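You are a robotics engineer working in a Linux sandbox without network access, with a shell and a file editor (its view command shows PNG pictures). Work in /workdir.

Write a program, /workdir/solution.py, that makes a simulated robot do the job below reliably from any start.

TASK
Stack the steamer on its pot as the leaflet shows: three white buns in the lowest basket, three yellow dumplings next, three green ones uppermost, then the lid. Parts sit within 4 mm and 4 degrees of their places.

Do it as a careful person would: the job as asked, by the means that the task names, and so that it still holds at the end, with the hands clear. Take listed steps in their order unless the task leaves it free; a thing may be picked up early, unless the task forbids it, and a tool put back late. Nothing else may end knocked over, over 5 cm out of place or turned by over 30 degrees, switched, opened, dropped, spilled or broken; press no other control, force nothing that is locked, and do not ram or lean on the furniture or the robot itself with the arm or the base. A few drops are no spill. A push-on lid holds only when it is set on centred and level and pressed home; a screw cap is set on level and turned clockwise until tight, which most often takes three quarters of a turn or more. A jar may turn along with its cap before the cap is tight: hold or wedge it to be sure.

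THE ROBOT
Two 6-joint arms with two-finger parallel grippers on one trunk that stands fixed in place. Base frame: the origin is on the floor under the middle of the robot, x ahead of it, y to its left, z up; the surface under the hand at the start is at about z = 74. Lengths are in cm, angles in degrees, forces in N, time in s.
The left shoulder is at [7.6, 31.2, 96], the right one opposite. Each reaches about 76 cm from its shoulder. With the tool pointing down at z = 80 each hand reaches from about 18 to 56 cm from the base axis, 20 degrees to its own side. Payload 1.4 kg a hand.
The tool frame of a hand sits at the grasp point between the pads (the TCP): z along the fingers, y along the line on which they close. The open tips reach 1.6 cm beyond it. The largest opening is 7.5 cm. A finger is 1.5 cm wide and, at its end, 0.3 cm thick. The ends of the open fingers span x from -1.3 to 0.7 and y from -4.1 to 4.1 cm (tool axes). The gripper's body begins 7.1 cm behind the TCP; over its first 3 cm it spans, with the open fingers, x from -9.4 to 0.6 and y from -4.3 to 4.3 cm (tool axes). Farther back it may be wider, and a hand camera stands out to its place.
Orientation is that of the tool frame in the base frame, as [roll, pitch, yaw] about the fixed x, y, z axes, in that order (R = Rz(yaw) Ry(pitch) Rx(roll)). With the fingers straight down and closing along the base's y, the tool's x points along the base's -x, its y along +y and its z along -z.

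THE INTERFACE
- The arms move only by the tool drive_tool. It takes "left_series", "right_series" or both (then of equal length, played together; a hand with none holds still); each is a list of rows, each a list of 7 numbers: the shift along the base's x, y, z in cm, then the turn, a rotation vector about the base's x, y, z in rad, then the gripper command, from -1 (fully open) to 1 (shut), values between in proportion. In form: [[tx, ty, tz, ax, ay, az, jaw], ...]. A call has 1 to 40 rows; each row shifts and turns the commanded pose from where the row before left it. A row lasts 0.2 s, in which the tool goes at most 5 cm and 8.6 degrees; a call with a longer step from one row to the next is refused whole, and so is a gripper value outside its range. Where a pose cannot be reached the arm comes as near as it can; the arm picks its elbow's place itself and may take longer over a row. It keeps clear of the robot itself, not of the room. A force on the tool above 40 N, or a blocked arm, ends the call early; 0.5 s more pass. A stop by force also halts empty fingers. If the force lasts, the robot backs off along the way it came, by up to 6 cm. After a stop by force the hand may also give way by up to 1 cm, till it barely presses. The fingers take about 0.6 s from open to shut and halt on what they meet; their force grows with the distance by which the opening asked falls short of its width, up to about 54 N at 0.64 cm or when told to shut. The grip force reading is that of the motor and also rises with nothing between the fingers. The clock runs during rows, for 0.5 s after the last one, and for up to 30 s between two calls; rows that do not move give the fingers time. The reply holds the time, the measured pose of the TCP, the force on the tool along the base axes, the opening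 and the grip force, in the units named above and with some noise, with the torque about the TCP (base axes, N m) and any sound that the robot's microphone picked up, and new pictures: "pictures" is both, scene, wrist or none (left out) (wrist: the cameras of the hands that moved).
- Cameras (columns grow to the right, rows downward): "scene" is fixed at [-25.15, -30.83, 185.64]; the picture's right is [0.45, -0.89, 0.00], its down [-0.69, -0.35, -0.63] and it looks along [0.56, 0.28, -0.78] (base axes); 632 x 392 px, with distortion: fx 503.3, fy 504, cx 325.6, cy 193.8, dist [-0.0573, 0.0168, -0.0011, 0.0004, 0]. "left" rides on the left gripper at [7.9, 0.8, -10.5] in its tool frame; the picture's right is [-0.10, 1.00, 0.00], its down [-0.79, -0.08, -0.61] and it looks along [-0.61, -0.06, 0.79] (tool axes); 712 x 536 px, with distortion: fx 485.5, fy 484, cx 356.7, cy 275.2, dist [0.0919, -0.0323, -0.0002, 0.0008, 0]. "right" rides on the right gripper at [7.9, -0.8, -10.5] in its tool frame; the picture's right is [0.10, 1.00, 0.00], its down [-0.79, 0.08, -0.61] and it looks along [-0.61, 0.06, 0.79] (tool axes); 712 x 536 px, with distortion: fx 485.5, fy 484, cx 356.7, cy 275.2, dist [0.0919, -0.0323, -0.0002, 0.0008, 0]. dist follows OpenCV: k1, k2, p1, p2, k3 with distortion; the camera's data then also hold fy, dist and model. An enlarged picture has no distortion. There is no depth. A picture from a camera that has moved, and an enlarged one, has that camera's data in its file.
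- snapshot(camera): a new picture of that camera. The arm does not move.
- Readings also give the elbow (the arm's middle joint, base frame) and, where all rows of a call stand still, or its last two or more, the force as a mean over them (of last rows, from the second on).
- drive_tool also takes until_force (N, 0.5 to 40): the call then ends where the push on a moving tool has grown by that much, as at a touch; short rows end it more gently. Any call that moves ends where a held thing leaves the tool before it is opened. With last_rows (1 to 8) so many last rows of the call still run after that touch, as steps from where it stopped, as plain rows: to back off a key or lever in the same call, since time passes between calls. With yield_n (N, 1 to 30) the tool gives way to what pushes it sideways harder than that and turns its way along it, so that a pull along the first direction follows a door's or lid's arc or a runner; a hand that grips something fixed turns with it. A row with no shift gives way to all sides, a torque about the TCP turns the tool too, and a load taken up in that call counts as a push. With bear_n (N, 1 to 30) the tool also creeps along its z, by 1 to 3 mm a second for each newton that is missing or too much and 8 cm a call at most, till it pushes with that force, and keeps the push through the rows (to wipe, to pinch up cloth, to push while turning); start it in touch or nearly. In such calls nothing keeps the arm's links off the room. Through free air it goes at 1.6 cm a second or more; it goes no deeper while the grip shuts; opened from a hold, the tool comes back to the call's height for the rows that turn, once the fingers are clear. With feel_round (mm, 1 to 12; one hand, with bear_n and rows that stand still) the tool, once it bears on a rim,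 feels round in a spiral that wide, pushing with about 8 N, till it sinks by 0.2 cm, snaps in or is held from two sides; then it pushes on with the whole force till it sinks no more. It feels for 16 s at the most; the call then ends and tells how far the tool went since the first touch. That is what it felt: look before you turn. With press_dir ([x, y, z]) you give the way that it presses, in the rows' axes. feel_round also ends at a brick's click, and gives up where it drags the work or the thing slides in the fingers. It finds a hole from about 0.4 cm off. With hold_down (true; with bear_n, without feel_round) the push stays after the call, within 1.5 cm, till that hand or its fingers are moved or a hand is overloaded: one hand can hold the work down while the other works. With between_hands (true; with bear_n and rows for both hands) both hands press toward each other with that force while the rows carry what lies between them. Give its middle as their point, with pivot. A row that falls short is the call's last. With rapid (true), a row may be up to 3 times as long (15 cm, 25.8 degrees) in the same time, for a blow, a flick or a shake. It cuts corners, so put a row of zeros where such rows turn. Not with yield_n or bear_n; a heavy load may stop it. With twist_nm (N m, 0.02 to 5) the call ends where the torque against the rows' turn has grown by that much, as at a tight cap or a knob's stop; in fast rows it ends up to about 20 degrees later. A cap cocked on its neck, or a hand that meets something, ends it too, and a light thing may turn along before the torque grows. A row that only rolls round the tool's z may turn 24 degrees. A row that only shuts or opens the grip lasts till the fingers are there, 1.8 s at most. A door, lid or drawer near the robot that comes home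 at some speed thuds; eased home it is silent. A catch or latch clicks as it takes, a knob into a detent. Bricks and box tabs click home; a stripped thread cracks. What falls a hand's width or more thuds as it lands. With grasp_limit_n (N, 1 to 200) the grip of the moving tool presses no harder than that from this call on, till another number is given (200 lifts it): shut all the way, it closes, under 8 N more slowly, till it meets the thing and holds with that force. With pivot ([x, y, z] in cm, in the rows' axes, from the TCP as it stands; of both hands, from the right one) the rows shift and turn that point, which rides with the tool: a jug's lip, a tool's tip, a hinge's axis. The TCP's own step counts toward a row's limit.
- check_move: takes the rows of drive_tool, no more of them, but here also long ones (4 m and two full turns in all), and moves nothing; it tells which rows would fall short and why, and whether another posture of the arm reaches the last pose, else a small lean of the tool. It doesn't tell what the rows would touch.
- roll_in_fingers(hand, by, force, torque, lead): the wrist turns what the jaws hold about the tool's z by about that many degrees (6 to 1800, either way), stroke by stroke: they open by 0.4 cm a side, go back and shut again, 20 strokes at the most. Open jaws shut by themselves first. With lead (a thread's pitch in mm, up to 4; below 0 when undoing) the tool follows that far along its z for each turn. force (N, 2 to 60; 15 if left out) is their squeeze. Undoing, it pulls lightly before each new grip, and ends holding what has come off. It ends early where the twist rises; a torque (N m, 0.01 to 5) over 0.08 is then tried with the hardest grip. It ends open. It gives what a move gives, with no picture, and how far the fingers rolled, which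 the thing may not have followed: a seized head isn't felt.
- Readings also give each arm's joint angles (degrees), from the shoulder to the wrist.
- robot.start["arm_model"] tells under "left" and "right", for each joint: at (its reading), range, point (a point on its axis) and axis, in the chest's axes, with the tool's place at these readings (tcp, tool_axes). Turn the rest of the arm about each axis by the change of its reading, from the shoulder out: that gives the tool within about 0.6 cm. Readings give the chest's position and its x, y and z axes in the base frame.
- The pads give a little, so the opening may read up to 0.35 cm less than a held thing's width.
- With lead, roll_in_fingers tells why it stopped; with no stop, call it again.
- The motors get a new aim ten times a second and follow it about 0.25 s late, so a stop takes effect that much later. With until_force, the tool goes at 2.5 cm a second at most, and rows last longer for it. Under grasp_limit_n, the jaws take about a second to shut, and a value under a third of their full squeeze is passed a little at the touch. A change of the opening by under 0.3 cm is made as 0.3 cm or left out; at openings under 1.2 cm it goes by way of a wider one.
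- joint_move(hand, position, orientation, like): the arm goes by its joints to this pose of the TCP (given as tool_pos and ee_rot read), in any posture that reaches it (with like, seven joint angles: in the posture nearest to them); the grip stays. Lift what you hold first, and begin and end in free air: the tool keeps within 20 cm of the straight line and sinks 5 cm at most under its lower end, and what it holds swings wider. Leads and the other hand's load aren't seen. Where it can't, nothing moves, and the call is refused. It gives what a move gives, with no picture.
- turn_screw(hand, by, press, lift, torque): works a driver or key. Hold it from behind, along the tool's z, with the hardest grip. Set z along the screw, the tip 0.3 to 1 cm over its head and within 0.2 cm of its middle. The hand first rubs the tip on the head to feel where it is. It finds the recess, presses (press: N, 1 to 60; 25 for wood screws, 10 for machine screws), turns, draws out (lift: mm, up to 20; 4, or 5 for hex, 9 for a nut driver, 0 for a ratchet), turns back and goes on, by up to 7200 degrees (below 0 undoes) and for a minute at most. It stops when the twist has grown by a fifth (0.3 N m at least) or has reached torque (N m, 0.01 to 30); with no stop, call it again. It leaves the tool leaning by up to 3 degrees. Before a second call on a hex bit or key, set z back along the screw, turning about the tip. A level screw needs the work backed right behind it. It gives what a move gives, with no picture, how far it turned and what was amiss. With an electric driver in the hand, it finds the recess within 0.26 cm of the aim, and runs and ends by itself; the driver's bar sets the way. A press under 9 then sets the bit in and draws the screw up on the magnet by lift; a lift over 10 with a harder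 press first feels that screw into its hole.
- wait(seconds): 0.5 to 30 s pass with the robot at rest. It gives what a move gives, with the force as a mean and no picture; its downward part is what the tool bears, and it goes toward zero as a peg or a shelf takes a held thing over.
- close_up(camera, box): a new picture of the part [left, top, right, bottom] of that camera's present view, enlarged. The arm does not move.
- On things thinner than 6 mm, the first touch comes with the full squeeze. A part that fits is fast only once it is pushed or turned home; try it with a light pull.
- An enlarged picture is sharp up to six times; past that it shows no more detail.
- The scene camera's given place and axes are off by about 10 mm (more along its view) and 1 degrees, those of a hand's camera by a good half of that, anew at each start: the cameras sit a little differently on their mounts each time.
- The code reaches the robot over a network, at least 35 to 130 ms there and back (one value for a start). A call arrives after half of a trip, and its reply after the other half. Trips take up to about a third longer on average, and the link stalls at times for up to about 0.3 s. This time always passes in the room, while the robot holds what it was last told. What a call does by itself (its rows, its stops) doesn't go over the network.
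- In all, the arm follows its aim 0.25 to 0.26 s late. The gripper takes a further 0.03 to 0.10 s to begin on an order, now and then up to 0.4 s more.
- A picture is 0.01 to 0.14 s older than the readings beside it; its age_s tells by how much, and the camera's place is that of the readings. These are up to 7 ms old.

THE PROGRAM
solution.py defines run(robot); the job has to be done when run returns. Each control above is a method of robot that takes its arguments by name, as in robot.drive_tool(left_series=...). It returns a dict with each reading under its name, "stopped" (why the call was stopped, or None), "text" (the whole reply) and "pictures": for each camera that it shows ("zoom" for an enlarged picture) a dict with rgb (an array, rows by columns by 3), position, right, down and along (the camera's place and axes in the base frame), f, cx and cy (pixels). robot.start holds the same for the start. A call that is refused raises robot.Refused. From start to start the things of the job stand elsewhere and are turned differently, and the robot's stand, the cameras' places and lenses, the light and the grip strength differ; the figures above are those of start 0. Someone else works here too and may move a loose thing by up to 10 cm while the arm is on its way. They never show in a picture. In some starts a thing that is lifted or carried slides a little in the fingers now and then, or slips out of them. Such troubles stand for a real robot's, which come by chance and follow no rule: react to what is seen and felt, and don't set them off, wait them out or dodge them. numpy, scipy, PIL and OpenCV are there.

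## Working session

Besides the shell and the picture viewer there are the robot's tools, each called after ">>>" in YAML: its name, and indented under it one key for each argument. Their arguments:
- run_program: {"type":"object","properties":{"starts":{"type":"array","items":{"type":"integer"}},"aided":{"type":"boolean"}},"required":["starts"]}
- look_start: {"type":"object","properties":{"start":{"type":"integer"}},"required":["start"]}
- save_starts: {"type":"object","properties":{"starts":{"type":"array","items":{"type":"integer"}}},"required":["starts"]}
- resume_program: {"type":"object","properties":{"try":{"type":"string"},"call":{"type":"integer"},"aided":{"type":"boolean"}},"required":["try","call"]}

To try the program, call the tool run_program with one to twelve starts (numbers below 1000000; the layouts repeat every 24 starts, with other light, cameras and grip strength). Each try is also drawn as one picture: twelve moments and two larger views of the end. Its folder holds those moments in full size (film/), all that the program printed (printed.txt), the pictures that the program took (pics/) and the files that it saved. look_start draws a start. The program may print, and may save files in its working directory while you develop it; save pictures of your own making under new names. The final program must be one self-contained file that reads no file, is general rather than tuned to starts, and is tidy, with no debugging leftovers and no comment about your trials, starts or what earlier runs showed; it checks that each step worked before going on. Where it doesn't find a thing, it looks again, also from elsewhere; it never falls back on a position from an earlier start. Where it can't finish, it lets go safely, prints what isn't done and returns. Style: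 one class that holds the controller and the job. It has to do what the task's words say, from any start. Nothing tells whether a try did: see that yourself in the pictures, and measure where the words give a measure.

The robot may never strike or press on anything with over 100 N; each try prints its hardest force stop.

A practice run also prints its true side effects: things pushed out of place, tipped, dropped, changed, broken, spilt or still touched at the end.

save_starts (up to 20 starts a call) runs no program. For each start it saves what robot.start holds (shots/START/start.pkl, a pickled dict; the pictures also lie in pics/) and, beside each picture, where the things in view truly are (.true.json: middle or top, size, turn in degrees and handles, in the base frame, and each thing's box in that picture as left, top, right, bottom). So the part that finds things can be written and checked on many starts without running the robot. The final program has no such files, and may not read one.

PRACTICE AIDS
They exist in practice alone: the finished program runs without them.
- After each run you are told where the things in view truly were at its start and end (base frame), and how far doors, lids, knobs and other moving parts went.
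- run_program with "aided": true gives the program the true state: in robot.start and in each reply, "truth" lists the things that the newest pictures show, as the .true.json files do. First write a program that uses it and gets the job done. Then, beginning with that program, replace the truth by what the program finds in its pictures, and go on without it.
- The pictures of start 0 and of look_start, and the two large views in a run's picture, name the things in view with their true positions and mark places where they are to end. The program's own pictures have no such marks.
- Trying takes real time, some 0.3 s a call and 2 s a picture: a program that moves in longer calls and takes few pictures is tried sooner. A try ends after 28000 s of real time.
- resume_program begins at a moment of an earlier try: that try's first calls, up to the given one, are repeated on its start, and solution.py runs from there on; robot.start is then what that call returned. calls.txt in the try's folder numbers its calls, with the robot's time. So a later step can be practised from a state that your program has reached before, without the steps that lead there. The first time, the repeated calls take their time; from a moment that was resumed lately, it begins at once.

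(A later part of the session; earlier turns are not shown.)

```bash
cd /workdir; wc -l src/*.py; cat src/a_head.py
```

```text
  394 src/a_head.py
  306 src/b_est.py
  135 src/c_find.py
  189 src/d_plan.py
  112 src/e_move.py
  271 src/f_job.py
 1407 total
"""Stack the dumpling steamer on its pot as the leaflet shows.

Both hand cameras look at the table. One Kalman filter matches the outlines of the
parts to the pictures and so learns where the parts are and how each arm truly
differs from its readings. Every part is then picked, measured in the hand, set
down and checked, in the order of the leaflet. Lengths are in cm, angles in degrees.
"""
from types import SimpleNamespace as Record

import cv2
import numpy as np
from numpy.linalg import inv, norm
from scipy.spatial.distance import cdist
from scipy.spatial.transform import Rotation

# ---------------------------------------------------------------- the robot
HANDS = ("left", "right")
OTHER = {"left": "right", "right": "left"}
SIDE = {"left": 1, "right": -1}
UP = np.array([0.0, 0.0, 1.0])
AXES = np.eye(3)[[2, 1, 1, 1, 0, 2]]
UPPER_ARM, FOREARM, ELBOW_SET = 26.4, np.hypot(6, 24.5), np.arctan2(6, 24.5)
STRETCH = 51.0                                   # shoulder to wrist, just short of straight
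JOINT_LOW = np.array([-100, -80, 15, -83, -82, -113])
JOINT_HIGH = np.array([100, 112, 165, 83, 82, 113])
FRICTION = np.array([0.25, 1.25, 0.9, 0.85, 0.8, 0.85])  # how far a joint trails its aim
BACKLASH = np.array([0.13, 0.07, 0.02, 0.02, 0.08, 0.04])
LINK_MASSES = ((1, (0, 0, 13), 1.2), (2, (-5, 0, 12), 1.0), (3, (0, 0, 5), 0.45),
               (4, (0, 0, 1), 0.4), (5, (0, 0, 7), 0.7))
FULL_OPENING = 7.5
TRUNK_FRONT, TRUNK_TOP = 15.0, 94.0
VIEW_LEAD = 22.0                                 # from the fingers' line to the clear part of the picture
FINGERTIP = (0.55, 0.13, 1.6)                    # x, y beyond the pad, z

# What the filter learns about an arm, six numbers each: usual value and spread.
ARM_ERRORS = {
    "zero": (np.zeros(6), [2, 2, 2, 2.5, 2.5, 2.5]),
    "stand": (np.zeros(6), [1, 1, 1, 1, 1, 1]),
    "mount": (np.zeros(6), [0.5, 0.5, 0.5, 0.7, 0.7, 0.7]),
    "play": (BACKLASH, [0.05] * 6),
    "sag": ([0, 0.04, 0.03, 0.35, 0.8, 0.5], [0.01, 0.04, 0.04, 0.25, 0.4, 0.3]),
    "wobble": (np.zeros(6), [0.06, 0.06, 0.06, 0.1, 0.1, 0.1]),
}

# ---------------------------------------------------------------- the parts
TABLE, BOARD_TOP = 74.0, 75.2
FOOT, FLOOR = 0.8, 1.3                           # a basket's foot and slats, above its bottom
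WALL = 7.55                                      # radius of the middle of a basket's wall
RING = 3.65                                      # radius on which the dumplings sit
LAYERS = ("bun", "shumai", "green")

# rings: (radius, height, half that shows it); hull: (radius, height) of a convex body;
# solids: (inner radius, outer radius, bottom, top); spots: (radius, height) showing the tint.
SHAPES = {
    "pot": Record(
        radius=8.3, height=6.0, tint="plain", spots=[(7.8, 6.0)],
        rings=[(8.27, 6.0, "far"), (8.3, 6.0, "near"), (7.35, 5.82, "far face"), (7.42, 5.96, "near face")],
        sides=[], solids=[(7.3, 8.3, 0, 6.0), (0, 7.4, 0, 0.3)]),
    "basket": Record(
        radius=7.9, height=5.8, tint="yellow", spots=[(7.55, 5.8)],
        rings=[(8.0, 5.8, "far"), (7.97, 5.78, "near"), (7.28, 5.67, "far face"), (7.31, 5.74, "near face"),
               (7.97, 0.77, "near")],
        sides=[(7.95, 1.2, 5.5)], solids=[(7.2, 7.9, FOOT, 5.8), (0, 7.0, 0, FLOOR)]),
    "lid": Record(
        radius=7.9, height=5.9, tint="yellow", spots=[(5.0, 3.6)],
        rings=[(8.0, 2.93, "far"), (7.98, 2.98, "near"), (7.98, 0.79, "near")],
        sides=[(7.97, 1.1, 2.8)], solids=[(0, 7.9, FOOT, 3.1), (0, 5.0, 0, 3.8), (0, 3.0, 0, 4.1), (0, 1.2, 0, 5.9)]),
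    "bun": Record(
        radius=2.3, height=3.4, tint="white", spots=[(1.0, 2.6)],
        hull=[(1.5, 0), (2.0, .3), (2.22, .8), (2.29, 1.35), (2.2, 1.95), (1.76, 2.55), (1.05, 2.97), (.48, 3.4)], sides=[],
        solids=[(0, 2.3, 0, 1.9), (0, 1.8, 0, 2.6), (0, 0.9, 0, 3.4)]),
    "shumai": Record(
        radius=1.85, height=3.2, tint="pink", spots=[(0.8, 3.0)],
        hull=[(1.55, 0), (1.77, .3), (1.8, 1.0), (1.78, 2.9)], sides=[(1.76, 0.7, 2.4)],
        solids=[(0, 1.85, 0, 3.2)]),
    "green": Record(
        radius=2.0, height=3.2, tint="green", spots=[(0.9, 2.4)],
        hull=[(1.3, 0), (1.75, .28), (1.95, .75), (2.0, 1.27), (1.92, 1.85), (1.54, 2.4), (.92, 2.8), (.42, 3.2)], sides=[],
        solids=[(0, 2.0, 0, 1.8), (0, 1.6, 0, 2.45), (0, 0.8, 0, 3.2)]),
}
HANDLE = np.array([(8.5, 2.2), (9.6, 2.05), (10.3, 1.3), (10.3, -1.3), (9.6, -2.05), (8.5, -2.2)])
HANDLE_HEIGHT, HANDLE_WIRE = 4.75, 0.33
BOARD_SIZE = np.array([40.0, 12.0])
LEAFLET_BEHIND, LEAFLET_LEAN, LEAFLET_TOP = 13.5, 0.45, 101.0
WORK_AREA = ((16, 94), (-32, 54))

# The TCP of a hold by the middle: how far behind the part's axis, how high above its bottom.
GRIP_PLACES = {"bun": (0.45, 2.0), "shumai": (0.4, 2.1), "green": (0.45, 1.95), "lid": (0.6, 5.95)}
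GRIP_WIDTHS = {"bun": 4.6, "shumai": 3.6, "green": 4.0, "lid": 2.4, "basket": 0.8}
GRIP_FORCES = {"bun": 3.5, "shumai": 3.5, "green": 3.5, "lid": 25, "basket": 35}

RELEASE = 0.8                                    # how much wider the fingers go to let go
PARTS = {"basket": 3, "lid": 1, "pot": 1, "green": 3, "shumai": 3, "bun": 3}

# Tolerances of a trim: shifts along and turns about x, y, z.
ROUGH = (0.25, 0.25, 0.6, 2.5, 2.5, 2.5)
GRASPING = (0.15, 0.15, 0.18, 2.5, 2.5, 2.5)
SETTING = (0.08, 0.08, 0.16, 3.5, 3.5, 3.5)
HOVERING = (0.07, 0.07, 0.25, 1.2, 1.2, 1.5)

# Tool poses well above the table: place, heading, tilt.
PARKED = {"left": ((27, 44, 98), 0, 10), "right": ((28, -30, 98), 0, 10)}
SURVEY = {
    "left": (((44, 20, 98), -35, 12), ((50, 30, 94), -70, 15), ((58, 34, 97), 5, 32), ((60, 20, 96), -10, 35),
             ((52, 8, 98), -35, 25), ((36, 8, 95), -75, 12)),
    "right": (((40, 2, 96), 45, 18), ((52, -4, 98), 45, 32), ((42, -14, 97), 0, 14), ((27, -10, 96), 50, 2),
              ((30, 2, 96), 20, 14), ((46, 4, 94), 85, 25)),
}
SEARCH_PLACES = ((50, 16), (36, 0), (60, 30), (74, 34), (76, 16), (62, 2), (48, -14), (28, -10), (36, -24))

OUTLINE_ERROR = np.array([0.03, 0.03, 0.03, 0.2, 0.2, 0.2])
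SOFT_OUTLINE_ERROR = np.array([0.05, 0.05, 0.05, 3, 3, 3])
STANDING = (1.0, 1.0, 0.02, 0.1, 0.1)            # spread of a thing newly found on a flat top


# ---------------------------------------------------------------- geometry
def frame(shift=(0, 0, 0), turn=(0, 0, 0)):
    """Transforms from shifts and rotation vectors. Like all helpers here, it takes stacks."""
    shift, turn = np.broadcast_arrays(np.asarray(shift, float), np.asarray(turn, float))
    pose = np.zeros(shift.shape[:-1] + (4, 4))
    rotation = Rotation.from_rotvec(np.radians(turn).reshape(-1, 3)).as_matrix()
    pose[..., :3, :3] = rotation.reshape(shift.shape[:-1] + (3, 3))
    pose[..., :3, 3] = shift
    pose[..., 3, 3] = 1
    return pose


def nudge(six):
    return frame(six[..., :3], six[..., 3:])


def spin(axis, angle):
    return frame(turn=np.asarray(angle, float)[..., None] * np.eye(3)[axis])


def apply(pose, points):
    return np.asarray(points) @ np.swapaxes(pose[..., :3, :3], -1, -2) + pose[..., None, :3, 3]


def step(start, end):
    """The shift and the rotation vector, in outer axes, from one pose to another."""
    rotation = end[..., :3, :3] @ np.swapaxes(start[..., :3, :3], -1, -2)
    turn = Rotation.from_matrix(rotation.reshape(-1, 3, 3)).as_rotvec(degrees=True)
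    return np.concatenate([end[..., :3, 3] - start[..., :3, 3], turn.reshape(rotation.shape[:-1])], -1)


def unit(vectors):
    return vectors / np.maximum(norm(vectors, axis=-1, keepdims=True), 1e-9)


def level(angle):
    angle = np.radians(angle)
    return np.stack([np.cos(angle), np.sin(angle), 0 * angle], -1)


def bearing(vector):
    return np.degrees(np.arctan2(vector[..., 1], vector[..., 0]))


def wrap(angle, period=360):
    return (angle + period / 2) % period - period / 2


def grid(*axes):
    return [a.ravel() for a in np.meshgrid(*axes, indexing="ij")]


def tool_pose(place, heading, tilt):
    """Fingers down, then raised by tilt toward heading; the camera hangs below and behind."""
    return frame(place) @ spin(2, heading) @ spin(1, 180 - np.asarray(tilt, float))


# ---------------------------------------------------------------- the arm as it reads
def shoulder(hand):
    return np.array([6.0, 30.0 * SIDE[hand], 96.0])


def links(hand, joints):
    """The frames of the six joints and of the tool."""
    origins = (shoulder(hand), (2, 0, 0), (0, 0, UPPER_ARM), (-6, 0, 24.5), (0, 0, 7.41), (0, 0, 0))
    frames = [np.eye(4)]
    for i, origin in enumerate(origins):
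        frames.append(frames[-1] @ frame(origin, joints[..., i, None] * AXES[i]))
    return frames[1:] + [frames[-1] @ frame((4.4, 0, 16.62))]


def forward(hand, joints):
    return links(hand, joints)[-1]


def inverse(hand, pose):
    """Joint angles for a tool pose, and the room left to the arm's limits (below 0: out of reach)."""
    x_axis, z_axis = pose[..., :3, 0], pose[..., :3, 2]
    wrist = pose[..., :3, 3] - 4.4 * x_axis - 16.62 * z_axis - shoulder(hand)
    swing = bearing(wrist)
    ahead, across = level(swing), level(swing + 90)
    pitch = np.arctan2((z_axis * ahead).sum(-1), z_axis[..., 2]) % (2 * np.pi)
    out = norm(wrist[..., :2], axis=-1) - 2 - 7.41 * np.sin(pitch)
    up = wrist[..., 2] - 7.41 * np.cos(pitch)
    span = np.hypot(out, up)
    bend = np.arccos(np.clip((span ** 2 - UPPER_ARM ** 2 - FOREARM ** 2) / (2 * UPPER_ARM * FOREARM), -1, 1))
    lean = np.arctan2(out, up) - np.arctan2(FOREARM * np.sin(bend), UPPER_ARM + FOREARM * np.cos(bend))
    unrolled = ahead * np.cos(pitch)[..., None] - np.sin(pitch)[..., None] * UP
    roll = np.arctan2((np.cross(unrolled, x_axis) * z_axis).sum(-1), (unrolled * x_axis).sum(-1))
    yaw = -np.arcsin(np.clip((z_axis * across).sum(-1), -1, 1))
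    elbow = bend + ELBOW_SET
    joints = np.degrees(np.stack([np.radians(swing), lean, elbow, pitch - lean - elbow, yaw, roll], -1))
    room = np.minimum(joints - JOINT_LOW, JOINT_HIGH - joints).min(-1) / 5
    return joints, np.minimum(room, STRETCH - span)


def weight_torques(hand, joints):
    frames = links(hand, joints)
    torques = np.zeros(joints.shape)
    for link, centre, mass in LINK_MASSES:
        centre = apply(frames[link], [centre])[..., 0, :]
        for j in range(link + 1):
            moment = np.cross(centre - frames[j][..., :3, 3], (0, 0, -0.0981 * mass))
            torques[..., j] += (moment * (frames[j][..., :3, :3] @ AXES[j])).sum(-1)
    return torques


def finger(side, opening):
    """Points on the edges of one wedge-shaped finger, in the tool frame."""
    low, high = np.arange(1.6, -7.1, -0.43), np.array([1.6, 1, 0.3, -0.5, -1.4, -2.4, -3.9, -5, -7])
    z = np.r_[low, high]
    x = np.r_[0.65 + 0 * low, np.interp(-high, [-1.6, 0.3, 2.4, 3.9, 5, 7], [-0.7, -2.3, -4.4, -6.2, -8.6, -9.4])]
    thickness = np.minimum(0.3 + 0.27 * (1.6 - z), 2.6)
    return np.vstack([np.c_[x, side * (opening / 2 + t), z] for t in (0 * z, thickness)])


# ---------------------------------------------------------------- pictures
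def project(view, points):
    """Pixels of points given in the camera's frame."""
    depth = np.maximum(points[..., 2], 1.0)
    x, y = points[..., 0] / depth, points[..., 1] / depth
    k1, k2, p1, p2 = view.distortion[:4]
    r2 = np.minimum(x * x + y * y, 1.5)
    gain = 1 + r2 * (k1 + k2 * r2)
    return np.stack([x * gain + 2 * p1 * x * y + p2 * (r2 + 2 * x * x),
                     y * gain + 2 * p2 * x * y + p1 * (r2 + 2 * y * y)], -1) * view.focal + view.centre


def lookup(image, pixels, *layer):
    """Values of an image (or of layers of a stack of images) at the nearest pixels."""
    rows, columns = image.shape[-2:]
    return image[(*layer, np.clip(pixels[..., 1] + 0.5, 0, rows - 1).astype(int),
                  np.clip(pixels[..., 0] + 0.5, 0, columns - 1).astype(int))]


def edge_maps(soft):
    """For eight directions, how surely an edge runs near each pixel (fine and coarse), and the grain."""
    gx, gy = (cv2.Sobel(soft, cv2.CV_32F, *order, scale=0.125) for order in ((1, 0), (0, 1)))
    xx, xy, yy = (cv2.blur((a * b).sum(2), (3, 3)) for a, b in ((gx, gx), (gx, gy), (gy, gy)))
    grain = max(0.12, 2.5 * float(np.sqrt(np.percentile(xx + yy, 30))))
    fine, coarse = [], []
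    for c, s, _ in level(np.arange(8) * 22.5).tolist():
        across = c * c * xx + 2 * c * s * xy + s * s * yy
        strength = np.sqrt(np.maximum(across - 4 * (xx + yy - across), 0))
        sure = (255 * strength / (strength + grain)).astype(np.uint8)
        fine.append(cv2.blur(sure, (3, 3)))
        coarse.append(cv2.blur(cv2.dilate(sure, np.ones((7, 7))), (5, 5)))
    return np.array(fine), np.array(coarse), grain


def tint_maps(rgb):
    """Which pixels have which colour, with the greys of the picture taken as neutral."""
    log = np.log(cv2.GaussianBlur(rgb.astype(np.float32), (0, 0), 1.2) + 6)
    red, blue, light = log[..., 0] - log[..., 1], log[..., 2] - log[..., 1], log.mean(2)
    grey = (light > np.percentile(light, 50)) & (abs(red) < 0.25) & (abs(blue) < 0.3)
    white = light.max()
    if grey.any():
        red, blue, white = red - np.median(red[grey]), blue - np.median(blue[grey]), np.median(light[grey])
    plain = (abs(red) < 0.15) & (blue > -0.2)
    return {"green": (red < -0.14) & (blue < -0.25), "pink": (red > 0.14) & (blue > -0.22),
            "yellow": (red > -0.02) & (blue < -0.16), "plain": plain,
            "white": plain & (light > white - 0.6), "dark": light < white - 0.6}


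def outline(kind, eye):
    """Points and tangents of the edges that a part shows to an eye, all in the part's frame."""
    shape = SHAPES[kind]
    points, tangents = [], []
    if kind in LAYERS:
        sight = eye - (0, 0, shape.height / 2)
        first = unit(np.cross(sight, (1e-3, 0, 1)))
        circle = level(np.arange(5, 360, 10.0))
        normals = circle[:, :1] * first + circle[:, 1:2] * np.cross(unit(sight), first)
        normals = unit(normals + sight * 0.85 * shape.radius / (sight @ sight))
        radii, heights = np.array(shape.hull).T
        outermost = (np.outer(norm(normals[:, :2], axis=1), radii) + np.outer(normals[:, 2], heights)).argmax(1)
        points.append(np.c_[unit(normals[:, :2]) * radii[outermost, None], heights[outermost]])
        tangents.append(unit(np.cross(normals, sight)))
    else:
        outward = level(np.arange(0, 360, 5.0))
        for radius, height, half in shape.rings:
            ring = outward * radius + (0, 0, height)
            sight = unit(eye - ring)
            keep = (sight * outward).sum(1) * (1 if "near" in half else -1) > 0.02
            if "face" in half:
                keep &= sight[:, 2] > 0.25
            points.append(ring[keep])
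            tangents.append(np.cross(UP, outward[keep]))
    for radius, bottom, top in shape.sides:
        heights = np.arange(bottom, top, 0.4)
        if norm(eye[:2]) > max(1.1 * radius, 0.5 * eye[2]):
            for side in (-1, 1):
                angle = bearing(eye) + side * np.degrees(np.arccos(radius / norm(eye[:2])))
                points.append(radius * level(angle) + np.outer(heights, UP))
                tangents.append(np.tile(UP, (len(heights), 1)))
    return np.vstack(points), np.vstack(tangents)


def distance(kind, points):
    """How far points lie outside a part (below 0: inside), in the part's frame."""
    radius, height = np.hypot(points[..., 0], points[..., 1]), points[..., 2]
    least = np.inf
    for inner, outer, bottom, top in SHAPES[kind].solids:
        out = np.maximum(radius - outer, inner - radius) if inner else radius - outer
        up = np.maximum(height - top, bottom - height)
        least = np.minimum(least, np.hypot(np.maximum(out, 0), np.maximum(up, 0)) + np.minimum(np.maximum(out, up), 0))
    return least


def surface(kind):
    """Points on a part's rims, in its frame."""
    circle = level(np.arange(0, 360, 30.0 if kind in LAYERS else 12.0))
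    rims = SHAPES[kind].hull[:4] if kind in LAYERS else [(7.0, 0), (7.9, FOOT), SHAPES[kind].rings[0][:2]]
    return np.vstack([radius * circle + (0, 0, height) for radius, height in rims])


def grip_pose(kind, heading, tilt, side=1):
    """The tool's pose in the frame of a part that it holds: by the body, the knob or the wall."""
    if kind == "basket":
        depth = np.clip(0.9 - 0.02 * (np.asarray(tilt) - 45), 0.5, 1.1)[..., None]
        place = WALL * level(heading + 90 * side) + 0.15 * level(heading) + (SHAPES[kind].height - depth) * UP
    else:
        behind, height = GRIP_PLACES[kind]
        place = height * UP - behind * level(heading)
    return tool_pose(place, heading, tilt)


def blocks(kind, points, eye):
    """Which points a part hides from an eye, all in the part's frame."""
    ray = eye - points
    hidden = np.zeros(len(points), bool)
    a, b = (ray[:, :2] ** 2).sum(1) + 1e-9, (ray[:, :2] * points[:, :2]).sum(1)
    for inner, outer, bottom, top in SHAPES[kind].solids:
        radius = (inner + outer) / 2 if inner else outer - 0.15
        root = np.sqrt(np.maximum(b * b - a * ((points[:, :2] ** 2).sum(1) - radius ** 2), 0))
        enter, leave = (-b - root) / a, (-b + root) / a
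        for first, last in ((enter, enter), (leave, leave)) if inner else ((enter, leave),):
            first, last = np.maximum(first, 0), np.minimum(last, 1)
            heights = points[:, 2] + np.array([first, last]) * ray[:, 2]
            hidden |= (root > 0) & (first <= last) & (heights.max(0) > bottom + 0.05) & (heights.min(0) < top - 0.12)
    return hidden


def edge_pixels(view, pose, points, tangents):
    """Pixels of edge points of a part at a pose in the camera's frame, and the normals there."""
    pixels = project(view, apply(pose, points))
    along = unit(project(view, apply(pose, points + 0.05 * tangents)) - pixels)
    return pixels, along[..., ::-1] * (1, -1)


def edge_score(view, maps, poses, points, tangents):
    """For each pose, the summed edge strength under the outline and the number of points in view."""
    normals = edge_pixels(view, poses[len(poses) // 2], points, tangents)[1]
    directions = np.round(bearing(normals) / 22.5).astype(int) % 8
    pixels = project(view, apply(poses, points))
    shown = lookup(view.clear, pixels) > 0
    return (lookup(maps, pixels, directions) * shown).sum(1) / 255, shown.sum(1)


def trace(view, pixels, normals, reach):
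    """How far along each normal the picture's edge lies, and whether there is one."""
    offsets = np.arange(-reach - 1, reach + 1.1, 0.5)
    line = pixels[:, None] + offsets[:, None] * normals[:, None]
    along = normals[:, None, ::-1] * (1, -1)
    colours = sum(cv2.remap(view.soft, (line + k * along).astype(np.float32), None, cv2.INTER_LINEAR)
                  for k in (-2, 0, 2)) / 3
    slope, offsets = norm(colours[:, 2:] - colours[:, :-2], axis=2), offsets[1:-1]
    peaks = (slope[:, 1:-1] >= slope[:, :-2]) & (slope[:, 1:-1] >= slope[:, 2:])
    best = np.argmax(peaks * slope[:, 1:-1] * np.exp(-0.5 * (offsets[1:-1] / reach) ** 2), 1)
    rows = np.arange(len(pixels))
    before, at, after = (slope[rows, best + k] for k in range(3))
    shift = 0.25 * (before - after) / np.minimum(before - 2 * at + after, -1e-6)
    return offsets[best + 1] + np.clip(shift, -0.25, 0.25), peaks[rows, best] & (at > view.grain)


class Setback(Exception):
    """A step did not work out as planned."""
```

```bash
cd /workdir; cat src/b_est.py
```

```text
class Steamer:
    """The controller and the job."""

    def __init__(self, robot):
        self.robot = robot
        self.random = np.random.default_rng(0)
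        self.things, self.slots, self.lost = [], [], []
        self.board = self.leaflet = self.pot = self.handles = None
        self.state = np.concatenate([usual for _ in HANDS for usual, _ in ARM_ERRORS.values()]).astype(float)
        self.covariance = np.diag(np.concatenate([spread for _ in HANDS for _, spread in ARM_ERRORS.values()]) ** 2)
        self.arms, self.posture = {}, {}
        for i, hand in enumerate(HANDS):
            joints = self.read_joints(robot.start, hand)
            first = 6 * len(ARM_ERRORS) * i
            self.arms[hand] = Record(
                aim=joints.copy(), jaw=-1.0, friction=np.array([FRICTION, FRICTION]), load=None,
                retreat=0, astray=False,
                mount=inv(self.read_pose(robot.start, hand)) @ self.read_camera(robot.start["pictures"][hand]),
                errors={name: slice(first + 6 * k, first + 6 * k + 6) for k, name in enumerate(ARM_ERRORS)})
            self.posture[hand] = Record(joints=joints, slack=np.zeros(6), opening=FULL_OPENING)

    # ------------------------------------------------------------ readings
    @staticmethod
    def read_pose(reply, hand):
        turn = Rotation.from_euler("xyz", reply[hand + "_ee_rot"], degrees=True).as_rotvec(degrees=True)
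        return frame(reply[hand + "_tool_pos"], turn)

    @staticmethod
    def read_camera(picture):
        axes = np.array([picture["right"], picture["down"], picture["along"]], float).T
        return frame(picture["position"], Rotation.from_matrix(axes).as_rotvec(degrees=True))

    def read_joints(self, reply, hand):
        """The joint readings, sharpened by the tool's place, which is read more finely."""
        joints = np.array(reply[hand + "_joint angles"], float)[[0, 1, 3, 4, 5, 6]] - (0, 0, 0, 0, 90, 0)
        if hand == "left":
            joints *= (-1, 1, 1, 1, -1, -1)
        pose = forward(hand, joints)
        slopes = step(pose, forward(hand, joints + 0.01 * np.eye(6)))[:, :3] / 0.01
        miss = reply[hand + "_tool_pos"] - pose[:3, 3]
        return joints + slopes @ np.linalg.solve(slopes.T @ slopes + 0.02 * np.eye(3), miss)

    # ------------------------------------------------------------ the estimate
    def assume(self, posture):
        """Take the arms to be in this posture; the part of their error that is local fades."""
        for hand in HANDS:
            keep = np.exp(-norm(posture[hand].joints - self.posture[hand].joints) / 20)
            wobble = self.arms[hand].errors["wobble"]
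            self.state[wobble] *= keep
            self.covariance[wobble] *= keep
            self.covariance[:, wobble] *= keep
            self.covariance[wobble, wobble] += (1 - keep ** 2) * np.diag(ARM_ERRORS["wobble"][1]) ** 2
        self.posture = dict(posture)

    def tool(self, hand, state=None, joints=None):
        """Where the tool truly is at the present joint readings, or would be at others."""
        state = self.state if state is None else state
        joints = self.posture[hand].joints if joints is None else joints
        error = {name: state[..., part] for name, part in self.arms[hand].errors.items()}
        true = (joints + error["zero"] + error["play"] * self.posture[hand].slack
                + error["sag"] * weight_torques(hand, joints))
        stand = frame(shoulder(hand)) @ nudge(error["stand"]) @ frame(-shoulder(hand))
        return stand @ forward(hand, true) @ frame((0, 0, -12)) @ nudge(error["wobble"]) @ frame((0, 0, 12))

    def mount(self, hand, state=None):
        state = self.state if state is None else state
        return self.arms[hand].mount @ nudge(state[..., self.arms[hand].errors["mount"]])

    def camera(self, hand, state=None):
        return self.tool(hand, state) @ self.mount(hand, state)

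    def own_pose(self, thing, state=None):
        """A thing's pose in the frame of the hand that holds it, else in the room."""
        five = (self.state if state is None else state)[..., thing.part]
        return thing.origin @ frame(five[..., :3], five[..., [3, 4, 4]] * (1, 1, 0))

    def pose(self, thing, state=None):
        pose = self.own_pose(thing, state)
        return self.tool(thing.hand, state) @ pose if thing.hand else pose

    def place(self, thing):
        return self.pose(thing)[:3, 3]

    def add(self, kind, place, spread=STANDING):
        size = len(self.state)
        self.state, self.covariance = np.pad(self.state, (0, 5)), np.pad(self.covariance, (0, 5))
        thing = Record(part=slice(size, size + 5), kind=kind, hand=None, slats=0j)
        self.things.append(thing)
        self.reset(thing, frame(place), spread)
        return thing

    def reset(self, thing, pose, spread, hand=None):
        """Forget where a thing was, and expect it near this pose in the room or in a hand."""
        thing.origin, thing.hand = pose, hand
        self.state[thing.part] = 0
        self.covariance[thing.part] = self.covariance[:, thing.part] = 0
        self.loosen(thing, spread)

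    def loosen(self, thing, spread):
        self.covariance[thing.part, thing.part] += np.diag(spread) ** 2

    def slopes(self, function):
        values = function(self.state + np.vstack([0 * self.state, 0.01 * np.eye(len(self.state))]))
        return values[0], (values[1:] - values[0]).T / 0.01

    def correct(self, predict, measured, noise):
        """An iterated Kalman update with a measurement of predict(state)."""
        before = self.state
        for _ in range(3):
            expected, slopes = self.slopes(predict)
            gain = np.linalg.solve(slopes @ self.covariance @ slopes.T + noise, slopes @ self.covariance).T
            self.state = before + gain @ (measured - expected + slopes @ (self.state - before))
        self.covariance = self.covariance - gain @ slopes @ self.covariance
        self.covariance = (self.covariance + self.covariance.T) / 2

    # ------------------------------------------------------------ seeing
    def develop(self, hand, picture):
        rgb = np.asarray(picture["rgb"])
        soft = cv2.GaussianBlur(np.sqrt(rgb.astype(np.float32)), (0, 0), 0.8)
        fine, coarse, grain = edge_maps(soft)
        return Record(hand=hand, posture=dict(self.posture), soft=soft, fine=fine, coarse=coarse, grain=grain,
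                      tints=tint_maps(rgb), distortion=picture["dist"], seen=[], missed=[],
                      focal=np.array([picture["f"], picture["fy"]]), centre=np.array([picture["cx"], picture["cy"]]))

    def enter(self, view, fingers=True):
        """Go to the moment of a view, and mark the pixels that the robot itself does not cover."""
        self.assume(view.posture)
        view.pose = self.camera(view.hand)
        view.clear = np.zeros(view.soft.shape[:2], np.uint8)
        view.clear[6:-60, 6:-6] = 1
        for hand in HANDS[:2] if fingers else [OTHER[view.hand]]:
            into_view = inv(view.pose) @ self.tool(hand)
            for side in (-1, 1):
                points = apply(into_view, finger(side, self.posture[hand].opening))
                if points[:, 2].min() > 2:
                    hull = cv2.convexHull(project(view, points).astype(np.int32))
                    cv2.fillConvexPoly(view.clear, hull, 0)
                    cv2.polylines(view.clear, [hull], True, 0, 8)
        centres, radii = self.bulk(OTHER[view.hand], self.posture[OTHER[view.hand]].joints)
        centres = apply(inv(view.pose), centres)
        for centre, pixel, radius in zip(centres, project(view, centres), radii):
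            if centre[2] > 4 and abs(pixel).max() < 2000:
                cv2.circle(view.clear, pixel.astype(int).tolist(), int(radius * view.focal[0] / centre[2]), 0, -1)

    def unhidden(self, view, points, skip=None):
        """Which of these points in the room no known thing hides."""
        shown = np.ones(len(points), bool)
        for thing in self.things:
            if thing is not skip:
                local = apply(inv(self.pose(thing)), np.vstack([points, view.pose[:3, 3]]))
                shown &= ~blocks(thing.kind, local[:-1], local[-1])
        return shown

    def visible(self, view, kind, pose, skip=None):
        """The part of an outline that no part hides, for a pose in the camera's frame."""
        eye = inv(pose)[:3, 3]
        points, tangents = outline(kind, eye)
        keep = self.unhidden(view, apply(view.pose @ pose, points), skip) & (apply(pose, points)[:, 2] > 4)
        if kind not in LAYERS:
            keep &= ~blocks(kind, points, eye)
        return points[keep], tangents[keep]

    def hunt(self, view, pose, spread, points, tangents):
        """The change of pose, within its spread, that lays an outline best on the picture's edges."""
        best, factor = np.zeros(6), np.linalg.cholesky(spread)
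        trials = self.random.normal(size=(40, 6)) @ factor.T
        blur = np.median(project(view, apply(pose @ nudge(trials), points)).std(0).max(1))
        count, width = int(np.clip(25 * blur ** 2, 200, 5000)), 1.5
        while blur * width > 1.5:
            trials = best + width * self.random.normal(size=(count, 6)) @ factor.T
            trials[count // 2] = best
            maps = view.coarse if blur * width > 6 else view.fine
            total, shown = edge_score(view, maps, pose @ nudge(trials), points, tangents)
            oddness = (np.linalg.solve(factor, trials.T) ** 2).sum(0)
            best = trials[np.argmax(total / np.maximum(shown, 0.7 * shown[count // 2] + 1) - 0.003 * oddness)]
            count, width = 400, 0.55 * width
        return best

    def match(self, view, thing):
        """Fit a thing's outline to a view and learn from it. True if found, None if out of sight."""
        def relative(state):
            return step(np.eye(4), inv(self.camera(view.hand, state) @ pose) @ self.pose(thing, state))

        soft = thing.kind in LAYERS
        view.pose = self.camera(view.hand)
        pose = inv(view.pose) @ self.pose(thing)
        points, tangents = self.visible(view, thing.kind, pose, thing)
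        needed = 16 if soft else 40
        if lookup(view.clear, project(view, apply(pose, points))).sum() < needed or pose[2, 3] > 60:
            return None
        error = np.diag(SOFT_OUTLINE_ERROR if soft else OUTLINE_ERROR) ** 2
        size_error = inv(pose)[:3, 3] * (0.02 if soft else 0.002)
        error[:3, :3] += np.outer(size_error, size_error)
        slopes = self.slopes(relative)[1]
        spread = slopes @ self.covariance @ slopes.T + error
        spread[5], spread[:, 5], spread[5, 5] = 0, 0, 1e-4
        change = self.hunt(view, pose, spread, points, tangents)
        scale = max(1.0, 25 / pose[2, 3]) * (1.5 if soft else 1)
        for reach in (3.5, 2.5, 2, 2):
            points, tangents = self.visible(view, thing.kind, pose @ nudge(change), thing)
            pixels, normals = edge_pixels(view, pose @ nudge(change), points, tangents)
            keep = lookup(view.clear, pixels) > 0
            if keep.sum() < 0.7 * needed:
                return None
            points, pixels, normals = points[keep], pixels[keep], normals[keep]
            offsets, found = trace(view, pixels, normals, reach * scale)
            moved = project(view, apply(pose @ nudge(change + 0.01 * np.eye(6)), points))
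            rows, more = ((moved - pixels) * normals).sum(2).T / 0.01, np.zeros(6)
            for _ in range(4):
                misfit = offsets - rows @ more
                weights = found / (1 + (misfit / (0.3 * reach * scale)) ** 2) / (0.7 * scale) ** 2
                certainty = rows.T @ (rows * weights[:, None]) + 1e-4 * np.eye(6)
                pull = rows.T @ (weights * offsets)
                more = np.linalg.solve(certainty + inv(spread), pull - inv(spread) @ change)
            change = change + more
        support = np.mean(found & (abs(misfit) < 1.2 * scale))
        oddness = change @ inv(spread) @ change
        view.log = getattr(view, "log", []) + [(thing, support, oddness, len(points), pixels, found)]
        if support < 0.55 or oddness > 40:
            return False
        self.correct(relative, change - more + np.linalg.solve(certainty, pull), inv(certainty) + error)
        return True

    def study(self, view):
        """Match all known things to a view, the best known first."""
        self.enter(view)
        view.seen, view.missed = [], []
        doubt = np.diag(self.covariance)
        for thing in sorted(self.things, key=lambda t: (t.hand is not None, t.kind in LAYERS, doubt[t.part][:3].sum())):
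            gripped = thing.kind in LAYERS and norm(self.place(thing) - self.tool(view.hand)[:3, 3]) < 3.5
            if gripped:
                self.enter(view, fingers=False)
            found = self.match(view, thing)
            if found is not None:
                (view.seen if found else view.missed).append(thing)
            if gripped:
                self.enter(view)
        return view

    def learn_fingertips(self, views):
        """The fingertips stay dark in all views of a camera; they tell how it sits on the hand."""
        view = views[0]
        mean = np.mean([v.soft.mean(2) for v in views], 0)
        opening = view.posture[view.hand].opening
        for side in (-1, 1):
            tip = np.array([FINGERTIP]) * (1, side, 1) + (0, side * opening / 2, 0)
            column, row = project(view, apply(inv(self.mount(view.hand)), tip))[0].astype(int)
            top, left = max(row - 80, 0), max(column - 80, 0)
            window = mean[top:row + 120, left:column + 80]
            dark = window < (np.percentile(window, 8) + np.percentile(window[:60], 50)) / 2
            labels = cv2.connectedComponents(dark.astype(np.uint8))[1]
            rows, columns = np.nonzero(labels == np.bincount(labels[-1], labels[-1] > 0).argmax())
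            if rows.min() > 0:
                pixel = (left + columns[rows < rows.min() + 3].mean(), top + rows.min())
                self.correct(lambda state: project(view, apply(inv(self.mount(view.hand, state)), tip))[..., 0, :],
                             np.array(pixel), 2.0 ** 2 * np.eye(2))

    def coloured_spots(self, view):
        """The green dumplings and the pink tops of the yellow ones: (kind, height, pixel, place)."""
        spots = []
        for kind, height, radius in (("green", 1.5, 1.85), ("shumai", 2.8, 1.2)):
            mask = cv2.morphologyEx(view.tints[SHAPES[kind].tint].astype(np.uint8), cv2.MORPH_CLOSE, np.ones((5, 5)))
            _, _, boxes, centres = cv2.connectedComponentsWithStats(mask)
            for (left, top, width, tall, area), pixel in zip(boxes[1:], centres[1:]):
                ray = view.pose[:3, :3] @ np.r_[(pixel - view.centre) / view.focal, 1]
                depth = (BOARD_TOP + height - view.pose[2, 3]) / min(ray[2], -0.1)
                size = max(width, tall) * depth / view.focal[0] / 2
                whole = min(left, top) > 0 and view.clear[top:top + tall, left:left + width].mean() > 0.97
                if whole and area > 0.6 * width * tall and 0.7 < size / radius < 1.4 and depth < 55:
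                    spots.append((kind, height, pixel, view.pose[:3, 3] + depth * ray - (0, 0, height)))
        return spots

    def rough_in(self, views):
        """Bring the arms' errors down to millimetres, with the coloured dumplings as landmarks."""
        for view in views:
            self.enter(view)
            spots = self.coloured_spots(view)
            pairs = [(i, thing, self.place(thing) - spot[3]) for i, spot in enumerate(spots)
                     for thing in self.things if thing.kind == spot[0]]
            shifts = np.array([shift for _, _, shift in pairs]).reshape(-1, 3)
            known = {}
            if len(pairs) and norm(shifts, axis=1).min() < 10:
                agree = norm(shifts[:, None] - shifts, axis=2) < 2.5
                best = np.argmax(agree.sum(1) - norm(shifts, axis=1) / 5 - 9 * (norm(shifts, axis=1) > 10))
                known = {i: thing for (i, thing, _), same in zip(pairs, agree[best]) if same}
            for i in sorted(range(len(spots)), key=lambda i: i not in known):
                kind, height, pixel, place = spots[i]
                thing = known.get(i) or self.add(kind, place, (10, 10, 0.1, 0.1, 0.1))
                self.correct(lambda state: project(view, apply(
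                    inv(self.camera(view.hand, state)) @ self.pose(thing, state), [(0, 0, height)]))[..., 0, :],
                    pixel, 2.5 ** 2 * np.eye(2))
        self.things = []

    def bulk(self, hand, joints):
        """Balls (centres, radii) that cover an arm's forearm, wrist, gripper body and camera."""
        lens = self.mount(hand)[:3]
        balls = [(-0.6, y, -8.5, 1.6) for y in (-4.5, -1.5, 1.5, 4.5)]
        balls += [(x, y, -8.5, 2.0) for x in (-4, -8) for y in (-4, 0, 4)]
        balls += [(-4.4, 0, z, 3.4) for z in (-11.5, -14.5, -17.5)]
        balls += [(*(lens[:, 3] - 0.7 * lens[:, 2]), 1.8), (5.2, 0, -11, 0.9), (2.6, 0, -11, 0.9)]
        balls = np.array(balls)
        frames = links(hand, joints + self.state[self.arms[hand].errors["zero"]])
        forearm = apply(frames[2], [(-6, 0, z) for z in (0, 6, 12, 18, 24.5)])
        centres = [apply(self.tool(hand, joints=joints), balls[:, :3]), forearm, apply(frames[3], [(0, 0, 4)])]
        return np.concatenate(centres, -2), np.r_[balls[:, 3], [4.0] * 6]
```

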